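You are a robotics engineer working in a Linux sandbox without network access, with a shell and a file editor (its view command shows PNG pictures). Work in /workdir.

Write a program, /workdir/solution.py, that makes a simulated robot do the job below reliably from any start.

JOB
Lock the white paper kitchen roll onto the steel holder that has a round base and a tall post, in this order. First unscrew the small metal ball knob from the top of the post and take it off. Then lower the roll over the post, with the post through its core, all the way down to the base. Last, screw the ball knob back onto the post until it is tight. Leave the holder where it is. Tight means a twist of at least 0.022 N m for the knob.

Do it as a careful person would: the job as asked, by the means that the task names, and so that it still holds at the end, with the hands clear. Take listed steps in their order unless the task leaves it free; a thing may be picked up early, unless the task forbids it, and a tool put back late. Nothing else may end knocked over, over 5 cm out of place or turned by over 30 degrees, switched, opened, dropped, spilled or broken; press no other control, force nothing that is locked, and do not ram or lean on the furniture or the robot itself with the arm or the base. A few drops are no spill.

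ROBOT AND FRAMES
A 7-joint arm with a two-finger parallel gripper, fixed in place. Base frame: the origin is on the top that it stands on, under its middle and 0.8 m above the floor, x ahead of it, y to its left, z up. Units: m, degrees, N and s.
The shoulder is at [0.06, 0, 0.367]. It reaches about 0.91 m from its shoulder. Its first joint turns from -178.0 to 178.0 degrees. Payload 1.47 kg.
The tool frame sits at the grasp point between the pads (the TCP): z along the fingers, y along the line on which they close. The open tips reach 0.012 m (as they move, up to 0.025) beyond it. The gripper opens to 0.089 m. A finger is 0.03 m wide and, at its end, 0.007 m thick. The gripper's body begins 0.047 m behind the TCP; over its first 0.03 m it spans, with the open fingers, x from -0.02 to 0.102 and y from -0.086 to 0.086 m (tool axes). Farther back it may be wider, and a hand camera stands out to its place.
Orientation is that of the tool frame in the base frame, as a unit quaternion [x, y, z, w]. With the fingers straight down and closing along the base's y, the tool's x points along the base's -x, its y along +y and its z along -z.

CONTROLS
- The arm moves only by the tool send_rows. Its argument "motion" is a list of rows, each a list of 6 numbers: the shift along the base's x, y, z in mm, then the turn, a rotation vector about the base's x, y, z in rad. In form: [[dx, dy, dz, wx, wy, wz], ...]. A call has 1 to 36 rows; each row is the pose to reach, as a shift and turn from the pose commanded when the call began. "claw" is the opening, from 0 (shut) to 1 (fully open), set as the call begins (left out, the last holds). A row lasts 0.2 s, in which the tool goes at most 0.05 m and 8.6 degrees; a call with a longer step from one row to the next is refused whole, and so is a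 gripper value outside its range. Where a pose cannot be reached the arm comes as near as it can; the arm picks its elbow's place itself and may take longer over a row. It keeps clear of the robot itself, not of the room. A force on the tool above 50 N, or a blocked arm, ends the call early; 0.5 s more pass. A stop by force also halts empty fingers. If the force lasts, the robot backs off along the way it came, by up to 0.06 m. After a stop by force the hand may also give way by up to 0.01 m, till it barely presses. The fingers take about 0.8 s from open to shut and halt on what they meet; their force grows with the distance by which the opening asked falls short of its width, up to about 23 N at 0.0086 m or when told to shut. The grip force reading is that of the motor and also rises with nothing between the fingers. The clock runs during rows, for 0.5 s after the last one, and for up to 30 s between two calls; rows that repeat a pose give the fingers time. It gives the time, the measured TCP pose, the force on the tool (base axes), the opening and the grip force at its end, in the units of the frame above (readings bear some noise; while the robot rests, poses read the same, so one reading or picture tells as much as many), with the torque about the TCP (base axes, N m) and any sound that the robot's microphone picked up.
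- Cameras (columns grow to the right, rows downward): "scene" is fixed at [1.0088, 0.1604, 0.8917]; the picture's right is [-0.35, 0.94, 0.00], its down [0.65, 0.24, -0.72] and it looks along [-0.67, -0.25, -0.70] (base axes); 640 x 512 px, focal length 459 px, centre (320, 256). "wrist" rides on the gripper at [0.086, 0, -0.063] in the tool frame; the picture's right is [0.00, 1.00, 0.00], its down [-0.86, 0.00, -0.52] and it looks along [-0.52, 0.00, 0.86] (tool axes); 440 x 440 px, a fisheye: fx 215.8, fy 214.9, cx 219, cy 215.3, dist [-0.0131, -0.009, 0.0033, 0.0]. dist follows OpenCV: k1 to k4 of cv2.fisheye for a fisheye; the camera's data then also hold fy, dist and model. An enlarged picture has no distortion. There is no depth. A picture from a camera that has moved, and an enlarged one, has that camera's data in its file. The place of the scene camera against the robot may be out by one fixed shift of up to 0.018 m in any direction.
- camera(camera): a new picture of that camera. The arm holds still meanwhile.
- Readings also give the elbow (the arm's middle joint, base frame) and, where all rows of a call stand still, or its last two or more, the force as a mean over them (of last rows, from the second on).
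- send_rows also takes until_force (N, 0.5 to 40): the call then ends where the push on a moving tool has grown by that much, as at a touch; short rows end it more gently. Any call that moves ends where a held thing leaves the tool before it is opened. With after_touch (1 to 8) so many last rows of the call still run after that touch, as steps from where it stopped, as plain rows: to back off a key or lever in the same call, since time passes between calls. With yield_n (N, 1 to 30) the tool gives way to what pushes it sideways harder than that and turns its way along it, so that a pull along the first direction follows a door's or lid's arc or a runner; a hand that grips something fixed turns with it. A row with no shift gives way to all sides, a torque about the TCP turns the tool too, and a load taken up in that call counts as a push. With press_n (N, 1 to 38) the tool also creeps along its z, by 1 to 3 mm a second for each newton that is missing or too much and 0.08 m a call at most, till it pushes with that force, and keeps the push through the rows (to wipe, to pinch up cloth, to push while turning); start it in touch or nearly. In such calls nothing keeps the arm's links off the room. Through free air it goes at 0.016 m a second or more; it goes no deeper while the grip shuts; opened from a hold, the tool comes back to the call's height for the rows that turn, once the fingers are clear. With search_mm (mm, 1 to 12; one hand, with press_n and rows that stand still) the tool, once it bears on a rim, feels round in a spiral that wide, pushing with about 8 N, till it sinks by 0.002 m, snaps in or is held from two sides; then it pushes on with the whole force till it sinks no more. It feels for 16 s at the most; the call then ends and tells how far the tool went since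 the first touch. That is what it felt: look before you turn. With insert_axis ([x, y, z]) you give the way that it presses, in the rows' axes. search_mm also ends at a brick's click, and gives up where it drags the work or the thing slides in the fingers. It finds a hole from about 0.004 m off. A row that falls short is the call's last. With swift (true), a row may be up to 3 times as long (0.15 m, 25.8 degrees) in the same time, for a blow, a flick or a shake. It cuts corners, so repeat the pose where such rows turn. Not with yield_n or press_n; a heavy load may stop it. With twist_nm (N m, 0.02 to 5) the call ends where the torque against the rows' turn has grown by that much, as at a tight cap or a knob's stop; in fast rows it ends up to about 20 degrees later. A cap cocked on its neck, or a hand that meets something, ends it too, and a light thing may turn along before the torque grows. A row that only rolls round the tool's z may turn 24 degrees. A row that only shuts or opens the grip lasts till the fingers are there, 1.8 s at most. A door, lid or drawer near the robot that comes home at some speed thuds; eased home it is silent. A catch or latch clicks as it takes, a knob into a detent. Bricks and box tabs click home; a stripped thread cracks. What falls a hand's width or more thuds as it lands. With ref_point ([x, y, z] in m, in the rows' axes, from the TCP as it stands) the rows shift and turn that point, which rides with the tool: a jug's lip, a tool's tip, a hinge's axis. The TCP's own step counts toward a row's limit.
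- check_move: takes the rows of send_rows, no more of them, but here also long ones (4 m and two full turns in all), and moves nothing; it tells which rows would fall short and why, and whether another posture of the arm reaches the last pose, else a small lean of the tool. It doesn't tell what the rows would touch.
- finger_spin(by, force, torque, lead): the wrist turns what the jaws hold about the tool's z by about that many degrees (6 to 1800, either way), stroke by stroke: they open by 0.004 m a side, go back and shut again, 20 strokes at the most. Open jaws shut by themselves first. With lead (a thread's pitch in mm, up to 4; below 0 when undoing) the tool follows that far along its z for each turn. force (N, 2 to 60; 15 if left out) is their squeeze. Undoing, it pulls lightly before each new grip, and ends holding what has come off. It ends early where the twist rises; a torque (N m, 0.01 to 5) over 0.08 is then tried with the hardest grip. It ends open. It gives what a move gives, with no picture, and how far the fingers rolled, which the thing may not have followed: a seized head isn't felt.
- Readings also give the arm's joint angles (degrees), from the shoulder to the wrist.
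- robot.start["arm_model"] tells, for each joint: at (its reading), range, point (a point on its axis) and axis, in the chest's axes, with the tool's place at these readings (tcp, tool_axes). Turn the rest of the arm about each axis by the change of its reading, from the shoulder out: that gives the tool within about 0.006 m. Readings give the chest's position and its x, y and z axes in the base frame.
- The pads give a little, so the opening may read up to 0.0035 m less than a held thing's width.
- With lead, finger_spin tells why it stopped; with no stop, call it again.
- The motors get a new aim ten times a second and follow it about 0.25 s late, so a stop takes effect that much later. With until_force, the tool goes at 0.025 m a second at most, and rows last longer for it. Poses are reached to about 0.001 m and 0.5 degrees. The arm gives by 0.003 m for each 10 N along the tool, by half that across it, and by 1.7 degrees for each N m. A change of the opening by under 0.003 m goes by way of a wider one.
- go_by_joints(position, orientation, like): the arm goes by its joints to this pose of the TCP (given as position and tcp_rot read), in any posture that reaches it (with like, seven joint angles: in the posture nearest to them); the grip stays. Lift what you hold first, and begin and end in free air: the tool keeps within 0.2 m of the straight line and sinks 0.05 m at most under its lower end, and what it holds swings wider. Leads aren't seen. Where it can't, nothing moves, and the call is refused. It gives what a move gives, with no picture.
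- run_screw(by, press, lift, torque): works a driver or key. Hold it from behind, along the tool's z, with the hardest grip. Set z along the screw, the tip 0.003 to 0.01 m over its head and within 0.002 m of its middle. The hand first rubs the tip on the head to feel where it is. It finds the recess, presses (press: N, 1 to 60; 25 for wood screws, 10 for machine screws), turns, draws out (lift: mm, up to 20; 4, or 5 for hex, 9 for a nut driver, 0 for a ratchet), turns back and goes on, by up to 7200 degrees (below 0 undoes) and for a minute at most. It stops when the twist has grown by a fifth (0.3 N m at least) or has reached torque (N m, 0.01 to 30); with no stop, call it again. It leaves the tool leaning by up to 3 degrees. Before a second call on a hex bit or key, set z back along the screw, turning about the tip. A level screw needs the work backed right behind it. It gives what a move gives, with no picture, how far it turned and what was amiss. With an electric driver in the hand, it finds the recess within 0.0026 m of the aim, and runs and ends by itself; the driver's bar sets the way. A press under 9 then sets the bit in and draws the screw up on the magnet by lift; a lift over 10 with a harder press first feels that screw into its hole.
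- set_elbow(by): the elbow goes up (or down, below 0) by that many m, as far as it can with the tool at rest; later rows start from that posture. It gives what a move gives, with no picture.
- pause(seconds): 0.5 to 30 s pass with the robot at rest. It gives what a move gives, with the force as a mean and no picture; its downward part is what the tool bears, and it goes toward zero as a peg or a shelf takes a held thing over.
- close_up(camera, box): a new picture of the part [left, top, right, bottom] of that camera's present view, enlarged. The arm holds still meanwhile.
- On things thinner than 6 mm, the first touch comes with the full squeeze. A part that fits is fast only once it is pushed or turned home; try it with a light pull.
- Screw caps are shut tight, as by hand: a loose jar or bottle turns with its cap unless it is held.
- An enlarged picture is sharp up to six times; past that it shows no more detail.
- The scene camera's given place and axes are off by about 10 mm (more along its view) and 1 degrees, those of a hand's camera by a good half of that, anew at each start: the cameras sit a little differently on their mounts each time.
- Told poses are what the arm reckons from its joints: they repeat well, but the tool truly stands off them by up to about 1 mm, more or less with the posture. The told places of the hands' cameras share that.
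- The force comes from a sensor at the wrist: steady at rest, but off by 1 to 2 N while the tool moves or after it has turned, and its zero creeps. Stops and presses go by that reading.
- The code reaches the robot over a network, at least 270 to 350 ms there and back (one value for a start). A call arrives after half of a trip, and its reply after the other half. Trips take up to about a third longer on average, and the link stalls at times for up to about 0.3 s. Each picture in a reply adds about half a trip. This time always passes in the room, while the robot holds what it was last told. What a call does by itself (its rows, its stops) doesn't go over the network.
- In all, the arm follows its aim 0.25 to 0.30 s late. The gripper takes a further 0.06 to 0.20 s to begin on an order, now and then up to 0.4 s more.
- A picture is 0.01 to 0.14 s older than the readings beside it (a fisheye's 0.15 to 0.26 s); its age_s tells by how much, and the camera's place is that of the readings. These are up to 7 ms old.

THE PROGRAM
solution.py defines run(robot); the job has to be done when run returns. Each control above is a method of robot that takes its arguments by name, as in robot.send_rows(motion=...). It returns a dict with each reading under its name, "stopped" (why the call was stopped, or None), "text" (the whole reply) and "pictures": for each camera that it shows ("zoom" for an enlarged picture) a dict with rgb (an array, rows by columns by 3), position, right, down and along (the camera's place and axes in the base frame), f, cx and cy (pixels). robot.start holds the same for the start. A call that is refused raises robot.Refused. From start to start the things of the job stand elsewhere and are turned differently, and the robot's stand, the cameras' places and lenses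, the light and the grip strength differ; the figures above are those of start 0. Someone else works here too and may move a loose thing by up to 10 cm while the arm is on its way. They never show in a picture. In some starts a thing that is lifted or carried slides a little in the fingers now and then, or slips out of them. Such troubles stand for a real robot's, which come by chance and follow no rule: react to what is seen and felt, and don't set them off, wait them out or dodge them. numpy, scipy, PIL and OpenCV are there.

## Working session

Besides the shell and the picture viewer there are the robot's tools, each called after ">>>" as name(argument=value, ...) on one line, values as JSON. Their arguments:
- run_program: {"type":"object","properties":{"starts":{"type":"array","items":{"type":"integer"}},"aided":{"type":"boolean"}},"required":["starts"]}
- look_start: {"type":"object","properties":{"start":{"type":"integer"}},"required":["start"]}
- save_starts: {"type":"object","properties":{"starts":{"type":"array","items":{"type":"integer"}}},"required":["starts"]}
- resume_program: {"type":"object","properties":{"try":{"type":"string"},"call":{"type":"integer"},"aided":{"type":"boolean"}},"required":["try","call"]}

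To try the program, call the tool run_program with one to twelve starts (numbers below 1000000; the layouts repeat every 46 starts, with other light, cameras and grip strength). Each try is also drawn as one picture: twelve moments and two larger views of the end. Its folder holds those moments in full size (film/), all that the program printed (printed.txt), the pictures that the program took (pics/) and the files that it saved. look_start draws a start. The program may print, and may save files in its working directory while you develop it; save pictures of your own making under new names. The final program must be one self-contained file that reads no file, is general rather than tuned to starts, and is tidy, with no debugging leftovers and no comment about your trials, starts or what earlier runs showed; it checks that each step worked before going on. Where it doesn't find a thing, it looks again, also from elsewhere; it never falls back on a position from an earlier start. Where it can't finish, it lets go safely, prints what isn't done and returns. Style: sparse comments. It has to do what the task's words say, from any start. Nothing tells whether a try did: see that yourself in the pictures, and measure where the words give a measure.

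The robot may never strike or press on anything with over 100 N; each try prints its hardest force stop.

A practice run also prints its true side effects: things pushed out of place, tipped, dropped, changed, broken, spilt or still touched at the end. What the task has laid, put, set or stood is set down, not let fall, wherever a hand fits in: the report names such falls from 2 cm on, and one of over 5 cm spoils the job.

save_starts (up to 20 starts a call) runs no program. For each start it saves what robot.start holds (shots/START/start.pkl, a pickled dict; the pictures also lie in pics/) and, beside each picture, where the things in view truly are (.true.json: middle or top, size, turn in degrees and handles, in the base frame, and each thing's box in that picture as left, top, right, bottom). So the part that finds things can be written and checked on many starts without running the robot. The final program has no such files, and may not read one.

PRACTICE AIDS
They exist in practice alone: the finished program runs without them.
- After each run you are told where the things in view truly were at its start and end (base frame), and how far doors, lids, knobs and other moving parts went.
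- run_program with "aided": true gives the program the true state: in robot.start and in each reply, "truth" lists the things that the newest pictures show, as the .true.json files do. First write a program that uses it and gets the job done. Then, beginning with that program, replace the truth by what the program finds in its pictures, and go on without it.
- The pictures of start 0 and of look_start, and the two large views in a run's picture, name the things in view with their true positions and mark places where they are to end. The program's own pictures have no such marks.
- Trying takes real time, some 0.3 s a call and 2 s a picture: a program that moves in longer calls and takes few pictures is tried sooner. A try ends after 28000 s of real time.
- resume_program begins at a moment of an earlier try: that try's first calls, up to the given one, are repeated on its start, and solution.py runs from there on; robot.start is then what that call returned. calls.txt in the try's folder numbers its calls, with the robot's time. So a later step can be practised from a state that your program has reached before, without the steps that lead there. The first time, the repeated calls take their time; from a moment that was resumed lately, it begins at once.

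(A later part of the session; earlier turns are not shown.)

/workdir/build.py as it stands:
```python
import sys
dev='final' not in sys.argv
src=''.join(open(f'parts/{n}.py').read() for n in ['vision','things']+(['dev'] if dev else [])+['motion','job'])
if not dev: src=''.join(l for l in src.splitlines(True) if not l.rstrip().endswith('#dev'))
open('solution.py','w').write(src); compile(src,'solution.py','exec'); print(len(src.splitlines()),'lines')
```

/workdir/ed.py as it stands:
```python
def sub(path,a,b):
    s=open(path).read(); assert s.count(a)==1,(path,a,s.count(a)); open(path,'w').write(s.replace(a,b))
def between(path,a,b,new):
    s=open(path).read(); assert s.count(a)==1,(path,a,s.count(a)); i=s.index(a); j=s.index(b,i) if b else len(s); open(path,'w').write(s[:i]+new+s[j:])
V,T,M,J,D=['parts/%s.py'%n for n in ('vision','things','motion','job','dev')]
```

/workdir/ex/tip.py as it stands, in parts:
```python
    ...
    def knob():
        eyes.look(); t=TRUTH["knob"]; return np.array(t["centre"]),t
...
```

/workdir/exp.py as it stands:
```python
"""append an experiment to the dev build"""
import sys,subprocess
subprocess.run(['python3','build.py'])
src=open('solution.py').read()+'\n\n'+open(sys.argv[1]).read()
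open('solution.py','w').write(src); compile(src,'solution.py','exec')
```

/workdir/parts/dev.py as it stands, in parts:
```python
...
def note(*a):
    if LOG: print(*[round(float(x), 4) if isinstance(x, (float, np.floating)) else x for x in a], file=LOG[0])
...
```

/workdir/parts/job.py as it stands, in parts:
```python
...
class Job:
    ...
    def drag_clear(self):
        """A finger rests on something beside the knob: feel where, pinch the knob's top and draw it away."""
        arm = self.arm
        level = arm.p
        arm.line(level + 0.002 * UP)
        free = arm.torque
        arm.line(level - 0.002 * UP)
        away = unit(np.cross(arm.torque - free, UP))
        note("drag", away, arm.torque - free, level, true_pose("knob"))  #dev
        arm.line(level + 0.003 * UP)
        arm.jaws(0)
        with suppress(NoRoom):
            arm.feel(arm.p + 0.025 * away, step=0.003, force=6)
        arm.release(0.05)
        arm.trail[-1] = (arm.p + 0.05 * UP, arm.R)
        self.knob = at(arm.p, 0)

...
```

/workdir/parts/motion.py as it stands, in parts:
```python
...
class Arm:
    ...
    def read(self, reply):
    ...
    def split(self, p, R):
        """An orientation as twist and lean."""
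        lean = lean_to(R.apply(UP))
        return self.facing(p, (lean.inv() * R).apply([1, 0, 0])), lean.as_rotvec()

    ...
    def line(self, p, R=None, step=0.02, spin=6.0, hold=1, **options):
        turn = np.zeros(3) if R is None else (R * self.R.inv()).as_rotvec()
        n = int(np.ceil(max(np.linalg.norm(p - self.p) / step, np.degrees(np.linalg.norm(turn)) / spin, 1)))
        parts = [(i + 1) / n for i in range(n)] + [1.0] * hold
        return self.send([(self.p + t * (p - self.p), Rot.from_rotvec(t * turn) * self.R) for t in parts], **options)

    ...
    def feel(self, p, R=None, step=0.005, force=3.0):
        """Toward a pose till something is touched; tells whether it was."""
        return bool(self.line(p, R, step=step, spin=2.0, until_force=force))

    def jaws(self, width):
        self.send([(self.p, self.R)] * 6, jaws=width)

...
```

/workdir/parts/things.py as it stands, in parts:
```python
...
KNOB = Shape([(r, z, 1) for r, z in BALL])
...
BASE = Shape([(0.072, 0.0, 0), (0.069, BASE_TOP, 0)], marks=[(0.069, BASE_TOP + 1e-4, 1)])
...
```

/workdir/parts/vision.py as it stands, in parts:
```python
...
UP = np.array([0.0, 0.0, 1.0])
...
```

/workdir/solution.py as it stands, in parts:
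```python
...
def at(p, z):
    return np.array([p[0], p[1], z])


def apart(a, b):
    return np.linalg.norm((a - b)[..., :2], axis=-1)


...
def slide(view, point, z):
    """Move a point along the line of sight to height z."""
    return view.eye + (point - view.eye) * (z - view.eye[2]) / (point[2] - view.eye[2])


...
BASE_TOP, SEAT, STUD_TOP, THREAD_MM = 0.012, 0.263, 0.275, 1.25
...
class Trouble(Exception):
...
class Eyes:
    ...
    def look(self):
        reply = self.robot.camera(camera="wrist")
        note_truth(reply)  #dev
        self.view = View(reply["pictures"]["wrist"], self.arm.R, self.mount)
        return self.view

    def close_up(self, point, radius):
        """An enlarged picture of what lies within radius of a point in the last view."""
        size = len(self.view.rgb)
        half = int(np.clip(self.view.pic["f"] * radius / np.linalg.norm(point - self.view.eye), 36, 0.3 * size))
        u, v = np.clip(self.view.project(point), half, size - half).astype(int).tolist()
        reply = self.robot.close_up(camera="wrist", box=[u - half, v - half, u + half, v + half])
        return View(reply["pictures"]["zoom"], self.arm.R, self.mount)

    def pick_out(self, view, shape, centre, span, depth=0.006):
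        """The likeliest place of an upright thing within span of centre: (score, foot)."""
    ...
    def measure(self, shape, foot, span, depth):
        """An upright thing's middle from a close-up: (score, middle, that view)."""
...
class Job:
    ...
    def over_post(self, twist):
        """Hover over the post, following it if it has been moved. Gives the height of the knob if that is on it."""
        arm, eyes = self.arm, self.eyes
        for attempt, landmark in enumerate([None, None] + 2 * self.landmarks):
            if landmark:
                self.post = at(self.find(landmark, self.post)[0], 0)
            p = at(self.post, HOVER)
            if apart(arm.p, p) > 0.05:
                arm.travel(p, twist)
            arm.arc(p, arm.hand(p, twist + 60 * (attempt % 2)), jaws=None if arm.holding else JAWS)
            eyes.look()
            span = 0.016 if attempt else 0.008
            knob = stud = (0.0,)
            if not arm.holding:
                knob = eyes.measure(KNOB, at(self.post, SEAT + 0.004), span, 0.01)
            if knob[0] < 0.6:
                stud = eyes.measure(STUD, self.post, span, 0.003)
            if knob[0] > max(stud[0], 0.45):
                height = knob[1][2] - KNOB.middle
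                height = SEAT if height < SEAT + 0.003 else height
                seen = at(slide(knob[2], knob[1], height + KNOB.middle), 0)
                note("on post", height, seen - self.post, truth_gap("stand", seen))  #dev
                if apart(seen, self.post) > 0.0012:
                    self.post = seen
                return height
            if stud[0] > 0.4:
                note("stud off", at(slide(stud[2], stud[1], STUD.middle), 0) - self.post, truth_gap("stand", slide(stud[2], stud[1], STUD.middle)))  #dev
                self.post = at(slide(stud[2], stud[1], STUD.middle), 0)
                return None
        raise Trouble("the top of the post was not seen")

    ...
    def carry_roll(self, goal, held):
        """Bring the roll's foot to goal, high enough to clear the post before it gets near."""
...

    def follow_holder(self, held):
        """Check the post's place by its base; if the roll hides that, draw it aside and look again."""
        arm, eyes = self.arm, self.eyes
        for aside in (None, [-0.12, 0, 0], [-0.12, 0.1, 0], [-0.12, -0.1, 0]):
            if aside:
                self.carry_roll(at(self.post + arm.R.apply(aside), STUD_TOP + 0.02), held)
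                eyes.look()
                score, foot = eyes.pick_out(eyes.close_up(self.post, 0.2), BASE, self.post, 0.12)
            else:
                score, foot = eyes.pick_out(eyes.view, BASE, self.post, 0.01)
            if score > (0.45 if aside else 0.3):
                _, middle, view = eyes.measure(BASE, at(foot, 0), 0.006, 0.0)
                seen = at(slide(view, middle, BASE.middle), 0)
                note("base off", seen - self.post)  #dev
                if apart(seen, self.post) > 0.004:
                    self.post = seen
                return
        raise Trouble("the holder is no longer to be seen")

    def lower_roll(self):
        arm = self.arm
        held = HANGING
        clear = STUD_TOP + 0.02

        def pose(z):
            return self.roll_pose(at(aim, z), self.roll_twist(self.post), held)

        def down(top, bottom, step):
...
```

```bash
cd /workdir && grep -E "^(CASE|drag)" runs/046_start4/log.txt | cut -c1-200; echo; awk '/^CASE/{n++} n>=2' runs/046_start10/log.txt | grep -E "^(CASE|drag|LOST|turn in|knob err|approach)|left the tool|Trouble|^knob pose 0.[6-9]" | cut -c1-170 | sed 's/J \[.*op/op/' | head -70
```

```text
CASE ([0.56, 0.117, 0.016], 90, -63.0)
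CASE ([0.232, 0.068, 0.013], 0, 26.0)
CASE ([0.228, 0.053, 0.016], 90, 82.0)

CASE ([0.563, 0.163, 0.016], 90, 99.0)
knob pose 0.85 [0.5616 0.1626 0.0107] [0.9855 0.1691 0.0116] ([0.563, 0.163, 0.016], 90, 99.0)
approach 74 1.5349 0.0684
knob pose 0.73 [0.5626 0.1628 0.0162] [ 0.9828  0.1827 -0.027 ] ([0.563, 0.163, 0.016], 90, 99.0)
knob err [-0.0006 -0.0002  0.    ] True
turn in place 55.0 [0.5681 0.1641 0.0304] [0.6793 0.1541 0.0203] 7.9611 92.031
knob pose 0.9 [0.6781 0.1413 0.0004] [0.0234 0.0006 0.9997] ([0.682, 0.142, 0.013], 0, 31.0)
knob pose 0.62 [ 0.7808  0.2805 -0.0373] [0.9932 0.1165 0.0055] ([0.682, 0.142, 0.013], 0, 31.0)
approach 46 0.0 0.0517
knob pose 0.9 [0.6817 0.1424 0.0128] [0.009  0.0231 0.9997] ([0.682, 0.142, 0.013], 0, 31.0)
knob err [-0.0005  0.0003 -0.0005] True
turn in place 0 [0.6812 0.1421 0.0267] [0.684  0.128  0.0185] 0.0253 0.0
LOST [0.6805 0.1426 0.    ]
  . 952.1 [0.6804, 0.1421, 0.0859] opped in row 1: the held thing left the tool; the commande   [('stand', [
approach 63 1.6568 0.0952
knob pose 0.83 [0.6503 0.1652 0.0156] [-0.7701  0.6379  0.0025] ([0.651, 0.166, 0.016], 90, 51.0)
knob err [-0.0007 -0.0008 -0.0004] False
approach 63 1.6514 0.0715
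knob pose 0.79 [0.6507 0.1656 0.0162] [-0.7621  0.6472 -0.0191] ([0.651, 0.166, 0.016], 90, 51.0)
knob err [-0.0001 -0.0006  0.    ] True
approach 14 -1.0293 0.074
LOST [0.6286 0.1836 0.    ]
  . 1029.3 [0.6289, 0.1834, 0.0854] opped in row 1: the held thing left the tool; the commande   [('s
knob pose 0.79 [0.676  0.1552 0.0276] [-0.0484  0.9921  0.1153] ([0.676, 0.154, 0.013], 0, 47.0)
approach 63 1.6055 0.1154
knob pose 0.62 [0.6757 0.1529 0.0128] [-0.027  -0.0057  0.9996] ([0.676, 0.154, 0.013], 0, 47.0)
knob err [-0.0003 -0.0011 -0.0002] False
approach 46 0.0 0.0606
knob pose 0.88 [0.6756 0.1539 0.0128] [0.0113 0.0246 0.9996] ([0.676, 0.154, 0.013], 0, 47.0)
knob err [-0.0006 -0.0002 -0.0005] True
turn in place 0 [0.675  0.1538 0.0264] [0.684  0.132  0.0185] -0.0978 0.0
LOST [0.6756 0.1527 0.    ]
  . 1109.5 [0.6757, 0.1527, 0.0871] opped in row 1: the held thing left the tool; the commande   [('stand
knob pose 0.87 [0.7109 0.2185 0.0123] [-0.9803  0.1845 -0.0709] ([0.712, 0.218, 0.016], 94, -102.0)
knob pose 0.65 [ 0.7813  0.2798 -0.0372] [0.9932 0.1138 0.0231] ([0.712, 0.218, 0.016], 94, -102.0)
approach 47 1.6775 0.0849
knob pose 0.74 [0.7122 0.2178 0.0162] [-0.97    0.2183 -0.1066] ([0.712, 0.218, 0.016], 94, -102.0)
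knob err [ 0.0004 -0.0002  0.    ] True
approach 12 -1.0786 0.0896
knob pose 0.81 [0.6137 0.1406 0.0091] [ 0.0349 -0.0062  0.9994] ([0.615, 0.14, 0.013], 0, 48.0)
approach 53 0.0 0.0423
knob pose 0.89 [0.6141 0.1404 0.012 ] [0.031  0.0157 0.9994] ([0.615, 0.14, 0.013], 0, 48.0)
knob err [-0.0007  0.0004 -0.0005] True
turn in place 0 [0.6145 0.1401 0.0268] [0.684  0.132  0.0185] -0.1866 0.0
LOST [0.6139 0.1407 0.    ]
  . 1257.7 [0.6139, 0.1408, 0.0861] opped in row 1: the held thing left the tool; the commande   [('stand
knob pose 0.91 [0.6144 0.1671 0.013 ] [-0.0609  0.9979 -0.0204] ([0.615, 0.167, 0.016], 90, 4.0)
approach 72 1.6034 0.1134
knob pose 0.67 [0.6149 0.1657 0.0152] [-0.062   0.9976 -0.0313] ([0.615, 0.167, 0.016], 90, 4.0)
knob err [-0.0001 -0.0002  0.    ] True
approach 14 -1.0786 0.0896
knob pose 0.75 [0.6093 0.1379 0.0076] [ 0.0312 -0.0062  0.9995] ([0.611, 0.137, 0.013], 0, -91.0)
approach 53 0.0 0.04
knob pose 0.88 [0.6096 0.1374 0.0115] [0.0439 0.0228 0.9988] ([0.611, 0.137, 0.013], 0, -91.0)
knob err [-0.0008  0.0005 -0.0005] True
turn in place 0 [0.6104 0.1376 0.0266] [0.684  0.128  0.0185] 0.0253 0.0
knob pose 0.9 [0.6825 0.1281 0.005 ] [0.0467 0.0006 0.9989] ([0.685, 0.128, 0.013], 0, -93.0)
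approach 46 0.0 0.0414
knob pose 0.9 [0.6847 0.1282 0.0127] [0.0091 0.0242 0.9997] ([0.685, 0.128, 0.013], 0, -93.0)
knob err [-0.0004  0.0002 -0.0005] True
approach 1 0.05 0.027
CASE ([0.364, -0.037, 0.013], 0, -103.0)
knob pose 0.69 [ 0.3645 -0.0325 -0.0047] [-0.0081 -0.0018  1.    ] ([0.364, -0.037, 0.013], 0, -103.0)
approach 55 0.06 0.0322
knob pose 0.69 [ 0.3639 -0.0362  0.0124] [0.007  0.0078 0.9999] ([0.364, -0.037, 0.013], 0, -103.0)
knob err [-0.0001  0.0007 -0.0005] True
approach 55 0.3289 0.0121
knob pose 0.86 [ 0.3637 -0.0369  0.0122] [0.0315 0.0394 0.9987] ([0.364, -0.037, 0.013], 0, -103.0)
knob err [-0.0001  0.0002 -0.0005] True
drag [ 0.4921 -0.8706  0.    ] [0.23 0.13 0.05] [ 0.3646 -0.0364  0.035 ] ([0.364, -0.037, 0.013], 0, -103.0)
```

```bash
cd /workdir && awk '/^drag/{f=1} f' runs/046_start10/log.txt | grep -v -E "^steely|^shiny|^pick_out|^check" | cut -c1-200 | head -48; echo; awk '/^CASE/{n++} n>=1' runs/046_start4/log.txt | grep -E "^(CASE|drag|LOST|turn in|knob err|approach)|Trouble" | cut -c1-60 | awk '{printf "%s|", ($1=="approach"?"ap":$0)} END{print ""}'
```

```text
drag [ 0.4921 -0.8706  0.    ] [0.23 0.13 0.05] [ 0.3646 -0.0364  0.035 ] ([0.364, -0.037, 0.013], 0, -103.0)
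  . 1583.2 [0.3652, -0.036, 0.0362] J [-1, 20, -2, 159, 17, 1, -42] F [0.2, -0.1, -0.3] T 0.01 op 0.0497    
  . 1585.7 [0.3654, -0.0362, 0.0372] J [-1, 20, -2, 159, 16, 1, -42] F [-0.83, 0.46, 3.05] T -0.01 op 0.0305    
  . 1588.1 [0.3726, -0.0484, 0.037] J [-3, 20, -2, 157, 16, 2, -44] F [0.5, 0.8, 2.8] T 0.0 op 0.0305 stopped in row 7: the force on the tool changed by as much a   [('stand', [0.363, 0.056, 0.138], 0
  . 1590.7 [0.3718, -0.0483, 0.036] J [-3, 21, -2, 157, 16, 2, -44] F [0.04, -0.09, 0.41] T -0.01 op 0.0505    
  . 1592.4 [0.3714, -0.0485, 0.0855] J [6, 8, -13, 160, 8, 12, -38] F [0.1, -0.3, 0.0] T 0.01 op 0.0505    
  . 1596.2 [0.3643, -0.0357, 0.3305] J [5, -33, -10, 146, -6, 67, -24] F [-0.1, 0.0, -0.1] T 0.01 op 0.0505    
  . 1598.3 [0.3642, -0.0362, 0.4001] J [5, -35, -9, 136, -5, 79, -24] F [0.0, 0.2, 0.2] T 0.0 op 0.0505    
  . 1601.2 [0.3723, -0.0486, 0.3996] J [-30, -34, 16, 134, 9, 79, 67] F [0.1, 0.1, 0.0] T 0.0 op 0.0505    
knob pose 0.76 [ 0.3712 -0.0476  0.0107] [ 0.0266 -0.0211  0.9994] ([0.372, -0.049, 0.013], 0, -103.0)
approach 55 0.03 0.0402
    (np.float64(30.0), array([ 0., -0.,  0.])) [ 0.3713 -0.048   0.0265]
  . 1606.2 [0.3714, -0.0481, 0.3998] J [-27, -34, 14, 134, 8, 78, 22] F [0.0, -0.1, 0.1] T -0.01 op 0.0505    
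  . 1609.4 [0.3712, -0.0481, 0.3299] J [-26, -32, 15, 145, 9, 67, 22] F [0.1, 0.0, 0.1] T 0.0 op 0.0505    
  . 1617.5 [0.371, -0.0475, 0.1507] J [-29, -9, 21, 160, 7, 28, 25] F [0.2, 0.0, -0.2] T 0.0 op 0.0505    
  . 1621.2 [0.3714, -0.0481, 0.0871] J [-29, 8, 18, 160, -12, 13, 39] F [0.2, -0.1, 0.0] T 0.01 op 0.0505    
knob pose 0.77 [ 0.3711 -0.0482  0.0129] [-0.015  -0.0199  0.9997] ([0.372, -0.049, 0.013], 0, -103.0)
knob err [-0.0011  0.0009 -0.0005] True
  . 1627.3 [0.3711, -0.0484, 0.0669] J [-26, 13, 13, 159, -18, 9, 43] F [0.0, -0.02, 0.21] T 0.0 op 0.0505    
  . 1630.3 [0.3715, -0.0472, 0.0344] J [-18, 21, 3, 157, -24, 2, 48] F [0.0, 0.0, 1.3] T 0.0 op 0.0505 stopped in row 11: the force on the tool changed by as much    [('stand', [0.363, 0.056, 0.137], 
approach 55 0.06 0.0403
    (np.float64(-59.999999999999986), array([ 0., -0.,  0.])) [ 0.3709 -0.0481  0.0265]
  . 1632.0 [0.3698, -0.0486, 0.0859] J [-31, 8, 19, 160, -12, 12, 38] F [0.1, 0.0, -0.1] T 0.01 op 0.0505    
  . 1635.7 [0.3716, -0.0483, 0.3306] J [-29, -32, 18, 145, 10, 67, 21] F [0.2, 0.0, -0.2] T 0.01 op 0.0505    
  . 1637.8 [0.3722, -0.0483, 0.3998] J [-29, -33, 15, 134, 9, 79, 21] F [0.0, -0.1, -0.1] T 0.0 op 0.0505    
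  . 1640.5 [0.3711, -0.048, 0.3993] J [14, -34, -17, 134, -10, 79, -50] F [-0.2, 0.0, 0.1] T 0.0 op 0.0505    
  . 1643.5 [0.3712, -0.0481, 0.3303] J [13, -33, -19, 145, -11, 67, -50] F [-0.2, 0.1, -0.1] T 0.0 op 0.0505    
  . 1651.6 [0.3708, -0.0484, 0.1514] J [15, -9, -25, 160, -8, 28, -54] F [0.2, -0.1, -0.3] T 0.0 op 0.0505    
  . 1655.3 [0.3707, -0.048, 0.0865] J [16, 8, -21, 160, 13, 13, -70] F [0.1, 0.1, 0.0] T 0.0 op 0.0505    
knob pose 0.75 [ 0.371  -0.0489  0.0127] [ 0.0002 -0.0052  1.    ] ([0.372, -0.049, 0.013], 0, -103.0)
knob err [-0.0011  0.     -0.0005] True
  . 1661.1 [0.3706, -0.0493, 0.0663] J [10, 13, -14, 159, 22, 9, -76] F [0.2, 0.08, -0.13] T -0.01 op 0.0505    
  . 1664.2 [0.3709, -0.0486, 0.0267] J [-1, 23, -1, 156, 29, 1, -82] F [-0.9, -2.2, 1.0] T 0.07 op 0.05    
  . 1666.7 [0.371, -0.0481, 0.0268] J [-1, 23, -1, 156, 29, 1, -82] F [-0.18, -0.1, 0.38] T 0.0 op 0.0321    
turn in place 0 [ 0.371  -0.0481  0.0268] [ 0.304  -0.076   0.0185] -60.3313 45.0
  . 1669.0 [0.3708, -0.049, 0.0864] J [18, 8, -23, 160, 13, 12, -68] F [-0.2, 0.0, -0.3] T -0.01 op 0.0    
LOST [ 0.3708 -0.049   0.    ]
  . 1670.0 [0.3712, -0.049, 0.0863] J [18, 8, -23, 160, 13, 12, -69] F [0.0, 0.2, 0.0] T 0.01 op 0.0 stopped in row 1: the held thing left the tool; the commande   [('stand', [0.363, 0.056, 0.138], 0,
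  . 1671.4 [0.3708, -0.0479, 0.0863] J [17, 8, -22, 160, 14, 12, -70] F [0.0, 0.1, -0.1] T 0.0 op 0.0    
  . 1675.2 [0.3703, -0.0479, 0.3306] J [14, -33, -20, 144, -12, 68, -50] F [-0.1, 0.1, 0.1] T 0.0 op 0.0    
  . 1677.3 [0.3701, -0.0481, 0.3996] J [15, -35, -18, 134, -10, 79, -50] F [-0.2, 0.3, -0.3] T 0.0 op 0.0    
  . 1680.2 [0.3702, -0.0482, 0.3993] J [15, -34, -18, 134, -10, 79, -50] F [-0.18, 0.14, -0.18] T 0.01 op 0.0888    
  . 1683.5 [0.3708, -0.0491, 0.4002] J [-30, -34, 16, 134, 9, 79, 67] F [-0.2, 0.2, -0.2] T 0.01 op 0.0888    
knob pose 0.75 [ 0.4087 -0.0741  0.0013] [-0.203  -0.9778  0.0511] ([0.408, -0.076, 0.016], 90, 168.0)
approach 75 1.6161 0.1079
    (np.float64(84.8761092659825), array([ 0.376, -0.078,  0.   ])) [ 0.4066 -0.0816  0.0303]
  . 1688.0 [0.4023, -0.1039, 0.4001] J [-37, -25, 16, 128, 7, 76, 78] F [0.0, 0.2, -0.2] T 0.0 op 0.0888    
  . 1691.8 [0.4017, -0.103, 0.3299] J [-36, -17, 6, 135, 24, 72, 62] F [-0.1, 0.2, -0.1] T -0.01 op 0.0888    

CASE ([0.56, 0.117, 0.016], 90, -63.0)|ap|knob err [-0.0007 -0.0002 -0.    ] True|ap|ap|knob err [-0.0003  0.0005 -0.0005] True|turn in place 0 [ 0.6664 -0.0736  0.0265] [ 0.672  -0.068   |ap|knob err [-0.0008  0.0004 -0.0005] True|ap|CASE ([0.232, 0.068, 0.013], 0, 26.0)|ap|ap|ap|ap|knob err [-0.0009  0.0002 -0.0001] False|ap|knob err [-0.0008  0.0002 -0.0005] True|ap|knob err [-0.0003 -0.0001 -0.0005] True|ap|ap|knob err [-0.0009  0.0002 -0.0005] True|turn in place 55 [ 0.6712 -0.0675  0.0261] [ 0.6586 -0.0862 |ap|knob err [0.0003 0.0005 0.    ] True|ap|CASE ([0.228, 0.053, 0.016], 90, 82.0)|ap|ap|ap|ap|knob err [-0.0003 -0.0003  0.    ] True|ap|ap|knob err [-0.0004 -0.     -0.0005] True|turn in place 0 [ 0.6697 -0.0698  0.0266] [ 0.672  -0.068   |
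```

```bash
cd /workdir && cat > /tmp/e6.py <<'EOF'
from ed import *
sub(J,'''        arm.jaws(0)
        with suppress(NoRoom):
            arm.feel(arm.p + 0.025 * away, step=0.003, force=6)
''','''        arm.jaws(0)
        arm.line(arm.p + 0.0015 * UP)
        with suppress(NoRoom):
            arm.feel(arm.p + 0.025 * away, step=0.003, force=6)
''')
EOF
python3 /tmp/e6.py; cat > ex/moved.py <<'EOF'
def RESUME(job, steps):
    rng=np.random.default_rng(int(job.robot.start["position"][0]*1e4))
    def off(): a=rng.uniform(0,6.28); return 0.098*np.array([np.cos(a),np.sin(a),0])
    def wrap_(k,step):
        def go():
            if k==1: job.post=job.post+off()
            if k==2: job.post=job.post+off(); job.roll=job.roll+off()
            if k==3: job.knob=job.knob+off(); job.post=job.roll=job.post+off()
            note("SHIFTED",job.post,job.roll,job.knob); step()
        return go
    return [(wrap_(k,s),n) for k,(s,n) in enumerate(steps)]
EOF
python3 exp.py ex/moved.py
```

```text
1562 lines
```

>>> run_program(starts=[2,9,26,13], aided=true)

```text
start 2: the program ran to its end; ended at 554 s after 305 calls; force stops 0; side effects: none; picture: runs/047_start2/film.png
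truly, at the start (base frame, m): kitchen roll stand middle [0.294, -0.013, 0.138], turned -112.0 degrees; kitchen roll middle [0.641, -0.096, 0.113], turned -179.0 degrees; knob middle [0.294, -0.013, 0.275], turned -112.0 degrees
truly, at the end (base frame, m): kitchen roll stand middle [0.294, -0.013, 0.138], turned -112.0 degrees; kitchen roll middle [0.641, -0.096, 0.113], turned -179.0 degrees; knob middle [0.294, -0.013, 0.275], turned -112.0 degrees
truly, parts that move: drip tray slides from 0 (shut) to 85 (open) mm: 0 at the start, 0 to 0 on the way, 0 at the end; dial turns from 0 (shut) to 355 (open) degrees: 0 at the start, 0 to 0 on the way, 0 at the end
Looking for the knob: the knob slipped out of the fingers.
Not done: taking the knob off; lowering the roll over the post; screwing the knob back on tight (the knob was not found or could not be gripped).

start 9: the program ran to its end; ended at 645 s after 176 calls; force stops 0; side effects: none; picture: runs/047_start9/film.png
truly, at the start (base frame, m): kitchen roll stand middle [0.445, 0.016, 0.138], turned -73.0 degrees; kitchen roll middle [0.778, 0.067, 0.113], turned -142.0 degrees; knob middle [0.445, 0.016, 0.275], turned -73.0 degrees
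truly, at the end (base frame, m): kitchen roll stand middle [0.444, 0.015, 0.138], turned -74.0 degrees; kitchen roll middle [0.436, 0.01, 0.125], turned -147.0 degrees; knob middle [0.444, 0.015, 0.275], turned -125.0 degrees
Done: the roll is on the holder and the knob is tight.

start 26: the program crashed; ended at 0 s after 0 calls; force stops 0; side effects: none; picture: runs/047_start26/film.png
truly, at the start (base frame, m): kitchen roll stand middle [0.009, 0.622, 0.138], turned -110.0 degrees; kitchen roll middle [0.059, 0.284, 0.113], turned -161.0 degrees
truly, at the end (base frame, m): kitchen roll stand middle [0.009, 0.622, 0.138], turned -110.0 degrees; kitchen roll middle [0.059, 0.284, 0.113], turned -161.0 degrees
Traceback (most recent call last):
  File "solution.py", line 1548, in run
    steps = dev_resume(job, steps)  #dev
  File "solution.py", line 414, in dev_resume
    return RESUME(job, steps) if RESUME else steps
           ~~~~~~^^^^^^^^^^^^
  File "solution.py", line 1566, in RESUME
    rng=np.random.default_rng(int(job.robot.start["position"][0]*1e4))
  File "numpy/random/_generator.pyx", line 5082, in numpy.random._generator.default_rng
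  File "numpy/random/_pcg64.pyx", line 123, in numpy.random._pcg64.PCG64.__init__
  File "numpy/random/bit_generator.pyx", line 535, in numpy.random.bit_generator.BitGenerator.__init__
  File "numpy/random/bit_generator.pyx", line 315, in numpy.random.bit_generator.SeedSequence.__init__
  File "numpy/random/bit_generator.pyx", line 389, in numpy.random.bit_generator.SeedSequence.get_assembled_entropy
  File "numpy/random/bit_generator.pyx", line 140, in numpy.random.bit_generator._coerce_to_uint32_array
  File "numpy/random/bit_generator.pyx", line 70, in numpy.random.bit_generator._int_to_uint32_array
ValueError: expected non-negative integer

start 13: the program ran to its end; ended at 779 s after 227 calls; force stops 0; side effects: none; picture: runs/047_start13/film.png
truly, at the start (base frame, m): kitchen roll stand middle [0.3, -0.022, 0.138], turned 1.0 degrees; kitchen roll middle [0.776, -0.044, 0.113], turned 26.0 degrees; knob middle [0.3, -0.022, 0.275], turned 1.0 degrees
truly, at the end (base frame, m): kitchen roll stand middle [0.299, -0.023, 0.138], turned 2.0 degrees; kitchen roll middle [0.301, -0.017, 0.125], turned -64.0 degrees; knob middle [0.299, -0.023, 0.275], turned -47.0 degrees; bun bottom middle [0.268, 0.218, 0.028]
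Looking for the knob: the knob slipped out of the fingers.
Looking for the knob: the knob slipped out of the fingers.
Done: the roll is on the holder and the knob is tight.
```

```bash
cd /workdir && awk '/^SHIFTED/{n++} n>=2' runs/047_start2/log.txt | grep -v -E "^steely|^shiny" | cut -c1-170 | head -36
```

```text
SHIFTED [ 0.2822 -0.1107  0.    ] [ 0.6393 -0.0973  0.    ] None
  . 32.0 [0.2821, -0.1107, 0.4002] J [-26, -47, 0, 143, 0, 84, 0] F [0.2, -0.4, 0.7] T 0.0 op 0.0888    
  . 34.0 [0.2818, -0.1102, 0.3298] J [-26, -47, 0, 154, 0, 73, 1] F [-0.1, -0.4, 0.6] T -0.01 op 0.0888    
measure KNOB 0.2 0.13 [ 0.2696 -0.1089  0.2516]
measure STUD 0.07 0.08 [ 0.2764 -0.1178  0.005 ]
  . 39.3 [0.2826, -0.1109, 0.3298] J [-41, -48, 12, 154, 9, 73, 51] F [-0.1, -0.1, 0.4] T -0.01 op 0.0888    
measure KNOB 0.36 0.24 [ 0.2764 -0.1021  0.2646]
measure STUD 0.48 0.24 [ 0.2824 -0.102  -0.0004]
stud off [0.0001 0.0084 0.    ] [-0.0116 -0.0893]
  . 42.9 [0.2821, -0.1115, 0.4] J [-42, -48, 10, 143, 8, 84, 50] F [0.1, -0.1, 0.3] T -0.01 op 0.0888    
  . 45.4 [0.2826, -0.1021, 0.3998] J [-24, -47, -1, 143, 0, 84, -24] F [-0.3, -0.5, 0.7] T 0.0 op 0.0888    
knob pose 0.26 [ 0.1738 -0.1488  0.0131] [-0.0128 -0.9941  0.1073] ([0.294, -0.013, 0.275], 0, -112.0)
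  . 50.6 [0.4725, -0.1023, 0.3993] J [-12, -10, -2, 116, 0, 74, -14] F [-0.1, -0.4, 0.8] T 0.0 op 0.0888    
knob pose 0.18 [ 0.2953 -0.0647 -0.0068] [ 0.3375 -0.9361 -0.0991] ([0.294, -0.013, 0.275], 0, -112.0)
  . 55.8 [0.3772, 0.0624, 0.3998] J [37, -33, -20, 133, -11, 79, -38] F [0.6, 0.3, 0.7] T -0.01 op 0.0888    
  . 59.1 [0.1946, 0.0656, 0.4] J [27, -69, 0, 151, 0, 98, -93] F [0.3, -0.1, 0.4] T 0.0 op 0.0888    
by_joints refused [ 0.1052 -0.143   0.4   ] 107.5561
  . 67.3 [0.1927, -0.07, 0.4002] J [-27, -69, 0, 151, -1, 98, 18] F [-0.1, -0.2, 0.7] T 0.0 op 0.0888    
  . 73.2 [0.105, -0.1428, 0.3997] J [-36, -74, -15, 150, -16, 103, 136] F [0.0, 0.0, 0.1] T 0.0 op 0.0888    
  . 77.2 [0.1874, -0.2666, 0.4003] J [-63, -37, -1, 137, -1, 79, 56] F [0.3, 0.4, 0.9] T 0.0 op 0.0888    
  . 80.2 [0.3773, -0.267, 0.3997] J [-64, -13, 21, 118, 5, 75, 16] F [0.0, -0.2, 0.6] T 0.0 op 0.0888    
knob pose 0.0 [ 0.4287 -0.1289 -0.0367] [0.9893 0.1456 0.0117] ([0.294, -0.013, 0.275], 0, -112.0)
  . 85.7 [0.3823, -0.102, 0.4001] J [-8, -28, -8, 131, -4, 77, -14] F [0.1, -0.4, 0.8] T 0.0 op 0.0888    
knob pose 0.26 [ 0.2664 -0.1419  0.0391] [-0.9967 -0.0216  0.0785] ([0.294, -0.013, 0.275], 0, -112.0)
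  . 91.9 [0.2318, -0.0155, 0.3996] J [-3, -64, -1, 149, -1, 94, -118] F [0.0, -0.3, 0.5] T -0.01 op 0.0888    
knob pose 0.0 [ 0.2856  0.1158 -0.039 ] [-0.9936 -0.0816 -0.0778] ([0.294, -0.013, 0.275], 0, -112.0)
knob pose 0.4 [0.192  0.1341 0.0421] [-0.9965 -0.0717 -0.0423] ([0.294, -0.013, 0.275], 0, -112.0)
  . 101.3 [0.232, -0.1891, 0.4] J [-50, -45, 2, 142, 1, 83, 71] F [0.1, 0.1, 0.5] T -0.01 op 0.0888    
  . 105.1 [0.6825, -0.1017, 0.3989] J [-9, 35, 0, 57, 0, 89, -9] F [0.1, -0.6, 0.5] T 0.0 op 0.0888    
  . 107.8 [0.6285, 0.0977, 0.4] J [10, 20, 0, 79, 0, 81, -20] F [0.3, -0.1, 0.8] T -0.01 op 0.0888    
knob pose 0.51 [0.7344 0.1653 0.0303] [ 0.0095  0.9997 -0.0215] ([0.294, -0.013, 0.275], 0, -112.0)
  . 113.0 [0.4834, 0.2438, 0.3997] J [19, 2, 11, 103, 0, 75, -30] F [0.0, -0.2, 0.7] T 0.01 op 0.0888    
  . 116.8 [0.2829, 0.2981, 0.4005] J [58, -21, -4, 126, -2, 75, -35] F [-0.1, -0.3, 0.6] T 0.0 op 0.0888    
knob pose 0.56 [0.2518 0.4439 0.0114] [ 0.9926  0.0785 -0.0924] ([0.294, -0.013, 0.275], 0, -112.0)
knob pose 0.56 [ 0.3156  0.4593 -0.038 ] [0.9961 0.0871 0.0173] ([0.294, -0.013, 0.275], 0, -112.0)
approach 75 1.5887 0.3163
```

```bash
cd /workdir && python3 - <<'EOF'
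import re,glob
import numpy as np
st=[];kn=[];bs=[]
for f in sorted(glob.glob('runs/0[234]*/log.txt')):
    L=open(f).read().splitlines()
    for i,l in enumerate(L):
        if l.startswith('stud off'):
            m=L[i-1].split(); e=re.findall(r'\[(.*?)\]',l)
            if len(e)>1: st.append((float(m[2]),float(m[3]),round(1000*float(np.hypot(*map(float,e[1].split()))),1),f[5:-8]))
        if l.startswith('on post'):
            m=next(x for x in L[i-1::-1] if x.startswith('measure KNOB')).split(); e=re.findall(r'\[(.*?)\]',l)
            if len(e)>1: kn.append((float(m[2]),float(m[3]),round(1000*float(np.hypot(*map(float,e[1].split()))),1),f[5:-8]))
        if l.startswith('base off'):
            m=next(x for x in L[i-1::-1] if x.startswith('pick_out BASE')); m2=L[i-1].split()
            bs.append((float(re.findall(r'\] (\S+) \[',m)[0]),float(m2[2]),float(m2[3]),f[5:-8]))
for n,a in (('stud',st),('knob',kn),('base',bs)):
    print(n,len(a),'score pct',np.percentile([x[0] for x in a],[0,5,25,50]),'2nd pct',np.percentile([x[1] for x in a],[0,5,25,50])); print(sorted(a)[:7]); 
    if n!='base': print('worst err',sorted(a,key=lambda x:-x[2])[:4])
EOF
for s in 9 13; do grep -E "^(SHIFTED|measure (STUD|KNOB|BASE)|pick_out (BASE|BARE|HOLD))" runs/047_start$s/log.txt | awk '/SHIFTED/{n++} n>=2' | sed 's/\[[0-9., ]*\] / /' | cut -c1-34 | awk '{printf "%s %s %s %s|",$1=="SHIFTED"?"\n":"",$2,$3,$4}'; echo; done
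```

```text
stud 109 score pct [0.43  0.622 0.75  0.8  ] 2nd pct [0.24  0.718 0.8   0.83 ]
[(0.43, 0.44, 7.2, '044_start127'), (0.43, 0.48, 6.7, '041_start80'), (0.44, 0.45, 6.7, '044_start108'), (0.48, 0.24, 90.1, '047_start2'), (0.6, 0.77, 0.2, '024_start26'), (0.61, 0.66, 0.7, '041_start21'), (0.64, 0.73, 0.4, '024_start8')]
worst err [(0.48, 0.24, 90.1, '047_start2'), (0.43, 0.44, 7.2, '044_start127'), (0.43, 0.48, 6.7, '041_start80'), (0.44, 0.45, 6.7, '044_start108')]
knob 153 score pct [0.7   0.736 0.77  0.81 ] 2nd pct [0.65 0.7  0.76 0.8 ]
[(0.7, 0.74, 0.2, '042_start114'), (0.71, 0.69, 0.7, '044_start93'), (0.71, 0.72, 0.3, '042_start115'), (0.71, 0.75, 0.4, '044_start95'), (0.73, 0.71, 1.0, '042_start111'), (0.73, 0.72, 0.6, '030_start3'), (0.73, 0.8, 0.3, '024_start8')]
worst err [(0.85, 0.68, 1.4, '042_start111'), (0.8, 0.81, 1.2, '030_start2'), (0.77, 0.72, 1.2, '042_start114'), (0.78, 0.71, 1.2, '044_start93')]
base 53 score pct [0.32 0.34 0.38 0.42] 2nd pct [0.19  0.466 0.54  0.56 ]
[(0.32, 0.4, 0.4, '032_start15'), (0.34, 0.19, 0.13, '032_start15'), (0.34, 0.55, 0.4, '024_start6'), (0.34, 0.56, 0.38, '043_start18'), (0.35, 0.56, 0.42, '041_start52'), (0.36, 0.53, 0.47, '042_start109'), (0.37, 0.31, 0.24, '044_start94')]

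 [ 0.4853 -0.0732| KNOB 0.27 0.18| STUD 0.11 0.08| KNOB 0.3 0.23| STUD 0.32 0.25| HOLDER 0.6 [| HOLDER 0.54 [| KNOB 0.74 0.73|
 [0.7279 0.1121 0.| BASE 0.0 [0.5384| BASE 0.81 [| BASE 0.88 0.9| KNOB 0.17 0.12| STUD 0.83 0.85|
 [ 0.3847 -0.0629| STUD 0.09 0.07| STUD 0.17 0.15| STUD 0.75 0.81| KNOB 0.77 0.86| KNOB 0.76 0.78| KNOB 0.78 0.71|

 [ 0.7759 -0.0458| KNOB 0.42 0.32| STUD 0.04 0.06| KNOB 0.27 0.14| STUD 0.26 0.18| HOLDER 0.66 [| HOLDER 0.6 [| KNOB 0.74 0.89| KNOB 0.13 0.14| STUD 0.79 0.78|
 [ 0.3412 -0.1121| BASE 0.16 [| BASE 0.84 [| BASE 0.88 0.89| KNOB 0.25 0.18| STUD 0.82 0.84|
 [0.3359 0.0682 0.| STUD 0.14 0.1| STUD 0.22 0.22| STUD 0.75 0.8| KNOB 0.88 0.82| KNOB 0.84 0.83| KNOB 0.85 0.77|
```

```bash
cd /workdir && for r in 044_start127 041_start80 044_start108; do echo == $r; grep -E "^(STEP|measure STUD|stud off|base off|touched|roll on|held knob)" runs/$r/log.txt | cut -c1-90 | awk '/STEP low/{f=1} f'; done; echo; grep -B3 "base off" runs/032_start15/log.txt runs/044_start94/log.txt | grep -v "  \. " | cut -c1-130
```

```text
== 044_start127
STEP lowering the roll over the post
base off [-0.0012  0.0009  0.    ]
measure STUD 0.82 0.82 [0.4506 0.4045 0.0006]
stud off [-0.0002  0.0001  0.    ] [-0.0002  0.0002]
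roll on? 0.7807 [-0.0081 -0.0032  0.0159]
STEP screwing the knob back on tight
measure STUD 0.43 0.44 [ 0.4506  0.4051 -0.0108]
stud off [-0.0002  0.0069  0.    ] [-0.0003  0.0072]
held knob [-0.0007  0.0003  0.0257] true (array([-0.0012,  0.0005,  0.0264]), 0)
touched at 0.2754
touched after search at 0.2754
measure STUD 0.81 0.82 [0.4503 0.4047 0.0009]
stud off [ 0.     -0.0069  0.    ] [-0.0003  0.0003]
held knob [-0.0005 -0.0001  0.0259] true (array([-0.0006,  0.0003,  0.0262]), 0)
touched at 0.2703
== 041_start80
STEP lowering the roll over the post
base off [-0.0018  0.0002  0.    ]
measure STUD 0.79 0.82 [-0.0109  0.4238  0.0006]
stud off [0.001  0.0005 0.    ] [ 0.0005 -0.0001]
roll on? 0.7987 [-0.0044 -0.0072  0.0148]
STEP screwing the knob back on tight
measure STUD 0.43 0.48 [-0.0118  0.4242 -0.0099]
stud off [-0.0061  0.0037  0.    ] [-0.0056  0.0036]
held knob [ 0.0001 -0.0001  0.0258] true (array([0.0006, 0.0002, 0.0257]), 0)
touched at 0.2751
touched after search at 0.2748
measure STUD 0.8 0.82 [-0.0107  0.424   0.0002]
stud off [ 0.006  -0.0036  0.    ] [ 0.0005 -0.    ]
held knob [-0.0001  0.0001  0.0255] true (array([0.0007, 0.0002, 0.0254]), 2)
touched at 0.2702
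== 044_start108
STEP lowering the roll over the post
base off [ 0.001  -0.0008  0.    ]
measure STUD 0.83 0.84 [ 0.0953 -0.3011  0.0002]
stud off [-0.0001 -0.0003  0.    ] [-0.0008 -0.0001]
roll on? 0.8047 [-0.0008  0.0053  0.0155]
STEP screwing the knob back on tight
measure STUD 0.44 0.45 [ 0.0965 -0.3018 -0.01  ]
stud off [ 0.0059 -0.0043  0.    ] [ 0.0051 -0.0044]
held knob [-0.0009  0.0001  0.032 ] true (array([-0.0003,  0.0004,  0.0321]), 0)
touched at 0.2749
touched after search at 0.274
measure STUD 0.73 0.71 [ 0.0955 -0.3012  0.0004]
stud off [-0.0058  0.0041  0.    ] [-0.0007 -0.0002]
held knob [-0.0018  0.0002  0.0326] true (array([-0.0004, -0.0001,  0.0317]), 5)
touched at 0.2697

runs/032_start15/log.txt-held roll 0.4187 [-0.0018  0.0272  0.2124] [ 0.0468  0.0163 -0.9988] mid [0.0035 0.0291 0.1001] true (arr
runs/032_start15/log.txt-pick_out BASE [0.1, 0.04, 0.04, 0.02] 0.32 [ 0.1836 -0.0119 -0.0075]
runs/032_start15/log.txt-measure BASE 0.4 0.4 [ 0.1798 -0.0108  0.0007]
runs/032_start15/log.txt:base off [-0.0466  0.0012  0.    ]
--
runs/032_start15/log.txt-held roll 0.4015 [-0.0002  0.0274  0.2126] [ 0.0387  0.0152 -0.9991] mid [0.0042 0.0291 0.1002] true (arr
runs/032_start15/log.txt-pick_out BASE [0.3, 0.2, 0.15, 0.09] 0.34 [ 0.1393 -0.0286  0.0019]
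runs/032_start15/log.txt-measure BASE 0.19 0.13 [ 0.1352 -0.0299  0.0008]
runs/032_start15/log.txt:base off [-0.0446 -0.0192  0.    ]
--
runs/044_start94/log.txt-held roll 0.7299 [0.0029 0.032  0.2278] [-0.0123  0.0077 -0.9999] mid [0.0015 0.0329 0.1153] true (array(
runs/044_start94/log.txt-pick_out BASE [0.32, 0.18, 0.11, 0.1] 0.37 [ 0.2516 -0.024  -0.0067]
runs/044_start94/log.txt-measure BASE 0.31 0.24 [ 0.2475 -0.0302  0.0013]
runs/044_start94/log.txt:base off [-0.047  -0.0171  0.    ]
--
runs/044_start94/log.txt-held roll 0.7014 [0.002  0.0314 0.2277] [-0.0077  0.0087 -0.9999] mid [0.0012 0.0323 0.1152] true (array(
runs/044_start94/log.txt-pick_out BASE [0.0] 0.45 [ 0.2885 -0.0088  0.0019]
runs/044_start94/log.txt-measure BASE 0.71 0.62 [ 0.2943 -0.0109  0.0003]
runs/044_start94/log.txt:base off [0.0471 0.0193 0.    ]
```

```bash
cd /workdir && cat > /tmp/e7.py <<'EOF'
from ed import *
src=open(J).read()
a=src.index("    def follow_holder(self, held):")
b=src.index("    def lower_roll(self):")
src=src[:a]+'''    def follow_holder(self, held):
        """Check the post's place by its base; if that does not bear it out, draw the roll aside and look again."""
        arm, eyes = self.arm, self.eyes
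        for aside in (None, [-0.12, 0, 0], [-0.12, 0.1, 0], [-0.12, -0.1, 0]):
            foot = self.post
            if aside:
                with suppress(NoRoom):
                    self.carry_roll(at(self.post + arm.R.apply(aside), STUD_TOP + 0.02), held)
                eyes.look()
                foot = eyes.pick_out(eyes.close_up(self.post, 0.2), BASE, self.post, 0.12)[1]
            score, middle, view = eyes.measure(BASE, at(foot, 0), 0.006, 0.0)
            seen = at(slide(view, middle, BASE.middle), 0)
            note("base off", seen - self.post, score)  #dev
            if score > 0.4 and apart(seen, self.post) < 0.004:
                return
            if score > 0.55 and aside:
                self.post = seen
                return
        raise Trouble("the holder is no longer to be seen")

'''+src[b:]
open(J,'w').write(src)
sub(J,'''            span = 0.016 if attempt else 0.008
''','''            span, least = 0.016 if attempt else 0.008, 0.58 if attempt < 4 else 0.45
''')
sub(J,"if knob[0] > max(stud[0], 0.45):","if knob[0] > max(stud[0], least):")
sub(J,"if stud[0] > 0.4:","if stud[0] > least:")
sub(J,"enumerate([None, None] + 2 * self.landmarks):","enumerate([None, None] + 4 * self.landmarks):")
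EOF
python3 /tmp/e7.py; sed -i 's/default_rng(int(job.robot.start\["position"\]\[0\]\*1e4))/default_rng(abs(int(job.robot.start["position"][0]*1e4)))/' ex/moved.py; python3 exp.py ex/moved.py; grep -n -A32 "def over_post" solution.py | grep -v "#dev" | head -40
```

```text
1563 lines
874:    def over_post(self, twist):
875-        """Hover over the post, following it if it has been moved. Gives the height of the knob if that is on it."""
876-        arm, eyes = self.arm, self.eyes
877-        for attempt, landmark in enumerate([None, None] + 4 * self.landmarks):
878-            if landmark:
879-                self.post = at(self.find(landmark, self.post)[0], 0)
880-            p = at(self.post, HOVER)
881-            if apart(arm.p, p) > 0.05:
882-                arm.travel(p, twist)
883-            arm.arc(p, arm.hand(p, twist + 60 * (attempt % 2)), jaws=None if arm.holding else JAWS)
884-            eyes.look()
885-            span, least = 0.016 if attempt else 0.008, 0.58 if attempt < 4 else 0.45
886-            knob = stud = (0.0,)
887-            if not arm.holding:
888-                knob = eyes.measure(KNOB, at(self.post, SEAT + 0.004), span, 0.01)
889-            if knob[0] < 0.6:
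890-                stud = eyes.measure(STUD, self.post, span, 0.003)
891-            if knob[0] > max(stud[0], least):
892-                height = knob[1][2] - KNOB.middle
893-                height = SEAT if height < SEAT + 0.003 else height
894-                seen = at(slide(knob[2], knob[1], height + KNOB.middle), 0)
896-                if apart(seen, self.post) > 0.0012:
897-                    self.post = seen
898-                return height
899-            if stud[0] > least:
901-                self.post = at(slide(stud[2], stud[1], STUD.middle), 0)
902-                return None
903-        raise Trouble("the top of the post was not seen")
904-
905-    # Going down among the things
906-
```

```bash
cd /workdir && cat > /tmp/e8.py <<'EOF'
from ed import *
sub(J,"        for attempt, landmark in enumerate([None, None] + 4 * self.landmarks):\n            if landmark:\n",
"        for attempt, landmark in enumerate(np.repeat([None] + 2 * self.landmarks, 2)):\n            if landmark and attempt % 2 == 0:\n")
sub(J,"0.58 if attempt < 4 else 0.45","0.58 if attempt < 3 else 0.45")
EOF
python3 /tmp/e8.py; python3 exp.py ex/moved.py; python3 -c "
import numpy as np
class S: pass
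print(np.repeat([None]+2*[S(),S()],2))"
```

```text
1563 lines
[None None <__main__.S object at 0x7f0c68d36a50>
 <__main__.S object at 0x7f0c68d36a50>
 <__main__.S object at 0x7f0c60f26d50>
 <__main__.S object at 0x7f0c60f26d50>
 <__main__.S object at 0x7f0c68d36a50>
 <__main__.S object at 0x7f0c68d36a50>
 <__main__.S object at 0x7f0c60f26d50>
 <__main__.S object at 0x7f0c60f26d50>]
```

>>> run_program(starts=[2,26,6,94,12,34], aided=true)

```text
start 2: the program ran to its end; ended at 652 s after 172 calls; force stops 0; side effects: none; picture: runs/048_start2/film.png
truly, at the start (base frame, m): kitchen roll stand middle [0.294, -0.013, 0.138], turned -112.0 degrees; kitchen roll middle [0.641, -0.096, 0.113], turned -179.0 degrees; knob middle [0.294, -0.013, 0.275], turned -112.0 degrees
truly, at the end (base frame, m): kitchen roll stand middle [0.293, -0.013, 0.138], turned -115.0 degrees; kitchen roll middle [0.293, -0.007, 0.125], turned 93.0 degrees; knob middle [0.293, -0.013, 0.275], turned 105.0 degrees; bun bottom middle [0.268, 0.218, 0.028]
Done: the roll is on the holder and the knob is tight.

start 26: the program ran to its end; ended at 438 s after 130 calls; force stops 0; side effects: none; picture: runs/048_start26/film.png
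truly, at the start (base frame, m): kitchen roll stand middle [0.009, 0.622, 0.138], turned -110.0 degrees; kitchen roll middle [0.059, 0.284, 0.113], turned -161.0 degrees
truly, at the end (base frame, m): kitchen roll stand middle [0.01, 0.622, 0.138], turned -110.0 degrees; kitchen roll middle [0.008, 0.618, 0.125], turned -154.0 degrees; knob middle [-0.016, 0.428, 0.013], turned 172.0 degrees
Not done: screwing the knob back on tight (the arm did not get where it was sent).

start 6: the program ran to its end; ended at 542 s after 148 calls; force stops 0; side effects: roll stand roll is still touched; picture: runs/048_start6/film.png
truly, at the start (base frame, m): kitchen roll stand middle [0.149, -0.18, 0.138], turned 63.0 degrees; kitchen roll middle [0.47, -0.444, 0.113], turned -126.0 degrees; knob middle [0.149, -0.18, 0.275], turned 63.0 degrees
truly, at the end (base frame, m): kitchen roll stand middle [0.149, -0.18, 0.138], turned 63.0 degrees; kitchen roll middle [0.425, -0.431, 0.112], turned 131.0 degrees; knob middle [0.371, -0.261, 0.013], turned -137.0 degrees; bun top middle [0.639, -0.228, 0.031]; lettuce leaf middle [0.557, -0.149, 0.025], its own corners [[0.503, -0.157, 0.024], [0.537, -0.198, 0.022], [0.616, -0.156, 0.037], [0.551, -0.1, 0.03]], 100% lying open; lettuce leaf middle [0.554, -0.148, 0.021], its own corners [[0.499, -0.129, 0.019], [0.541, -0.207, 0.021], [0.602, -0.138, 0.027], [0.548, -0.087, 0.023]], 100% lying open; tomato slice middle [0.462, -0.095, 0.022]; bamboo board middle [0.535, -0.073, 0.01], turned -40.0 degrees; slotted turner middle [0.786, -0.472, 0.02], turned -45.0 degrees; bun top middle [0.717, -0.124, 0.03]
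Looking for the knob: the knob slipped out of the fingers.
Looking for the roll: the roll slipped out of the fingers.
Not done: lowering the roll over the post; screwing the knob back on tight (the roll sticks on the post).
The hand could not be taken clear (the roll slipped out of the fingers).

start 94: the program ran to its end; ended at 642 s after 174 calls; force stops 0; side effects: none; picture: runs/048_start94/film.png
truly, at the start (base frame, m): kitchen roll stand middle [0.294, -0.013, 0.138], turned -112.0 degrees; kitchen roll middle [0.641, -0.096, 0.113], turned -179.0 degrees; knob middle [0.294, -0.013, 0.275], turned -112.0 degrees
truly, at the end (base frame, m): kitchen roll stand middle [0.294, -0.014, 0.138], turned -119.0 degrees; kitchen roll middle [0.292, -0.01, 0.125], turned 88.0 degrees; knob middle [0.294, -0.014, 0.275], turned 101.0 degrees; bun bottom middle [0.268, 0.218, 0.028]
Done: the roll is on the holder and the knob is tight.

start 12: the program ran to its end; ended at 647 s after 177 calls; force stops 0; side effects: none; picture: runs/048_start12/film.png
truly, at the start (base frame, m): kitchen roll stand middle [0.397, -0.043, 0.138], turned 151.0 degrees; kitchen roll middle [0.572, 0.022, 0.113], turned -85.0 degrees; knob middle [0.397, -0.043, 0.275], turned 151.0 degrees
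truly, at the end (base frame, m): kitchen roll stand middle [0.398, -0.042, 0.138], turned 144.0 degrees; kitchen roll middle [0.39, -0.042, 0.125], turned -104.0 degrees; knob middle [0.398, -0.042, 0.275], turned 41.0 degrees
Done: the roll is on the holder and the knob is tight.

start 34: the program ran to its end; ended at 700 s after 180 calls; force stops 0; side effects: none; picture: runs/048_start34/film.png
truly, at the start (base frame, m): kitchen roll stand middle [-0.011, 0.424, 0.138], turned -42.0 degrees; kitchen roll middle [0.083, -0.215, 0.113], turned 109.0 degrees; knob middle [-0.011, 0.424, 0.275], turned -42.0 degrees
truly, at the end (base frame, m): kitchen roll stand middle [-0.008, 0.422, 0.138], turned -44.0 degrees; kitchen roll middle [-0.006, 0.417, 0.125], turned 23.0 degrees; knob middle [-0.008, 0.422, 0.275], turned -40.0 degrees
truly, parts that move: tomato ketchup bottle flip lid turns from 0 (shut) to 150 (open) degrees: -0 at the start, -0 to -0 on the way, -0 at the end; griddle dial turns from 0 (shut) to 240 (open) degrees: 0 at the start, 0 to 0 on the way, 0 at the end
Done: the roll is on the holder and the knob is tight.
```

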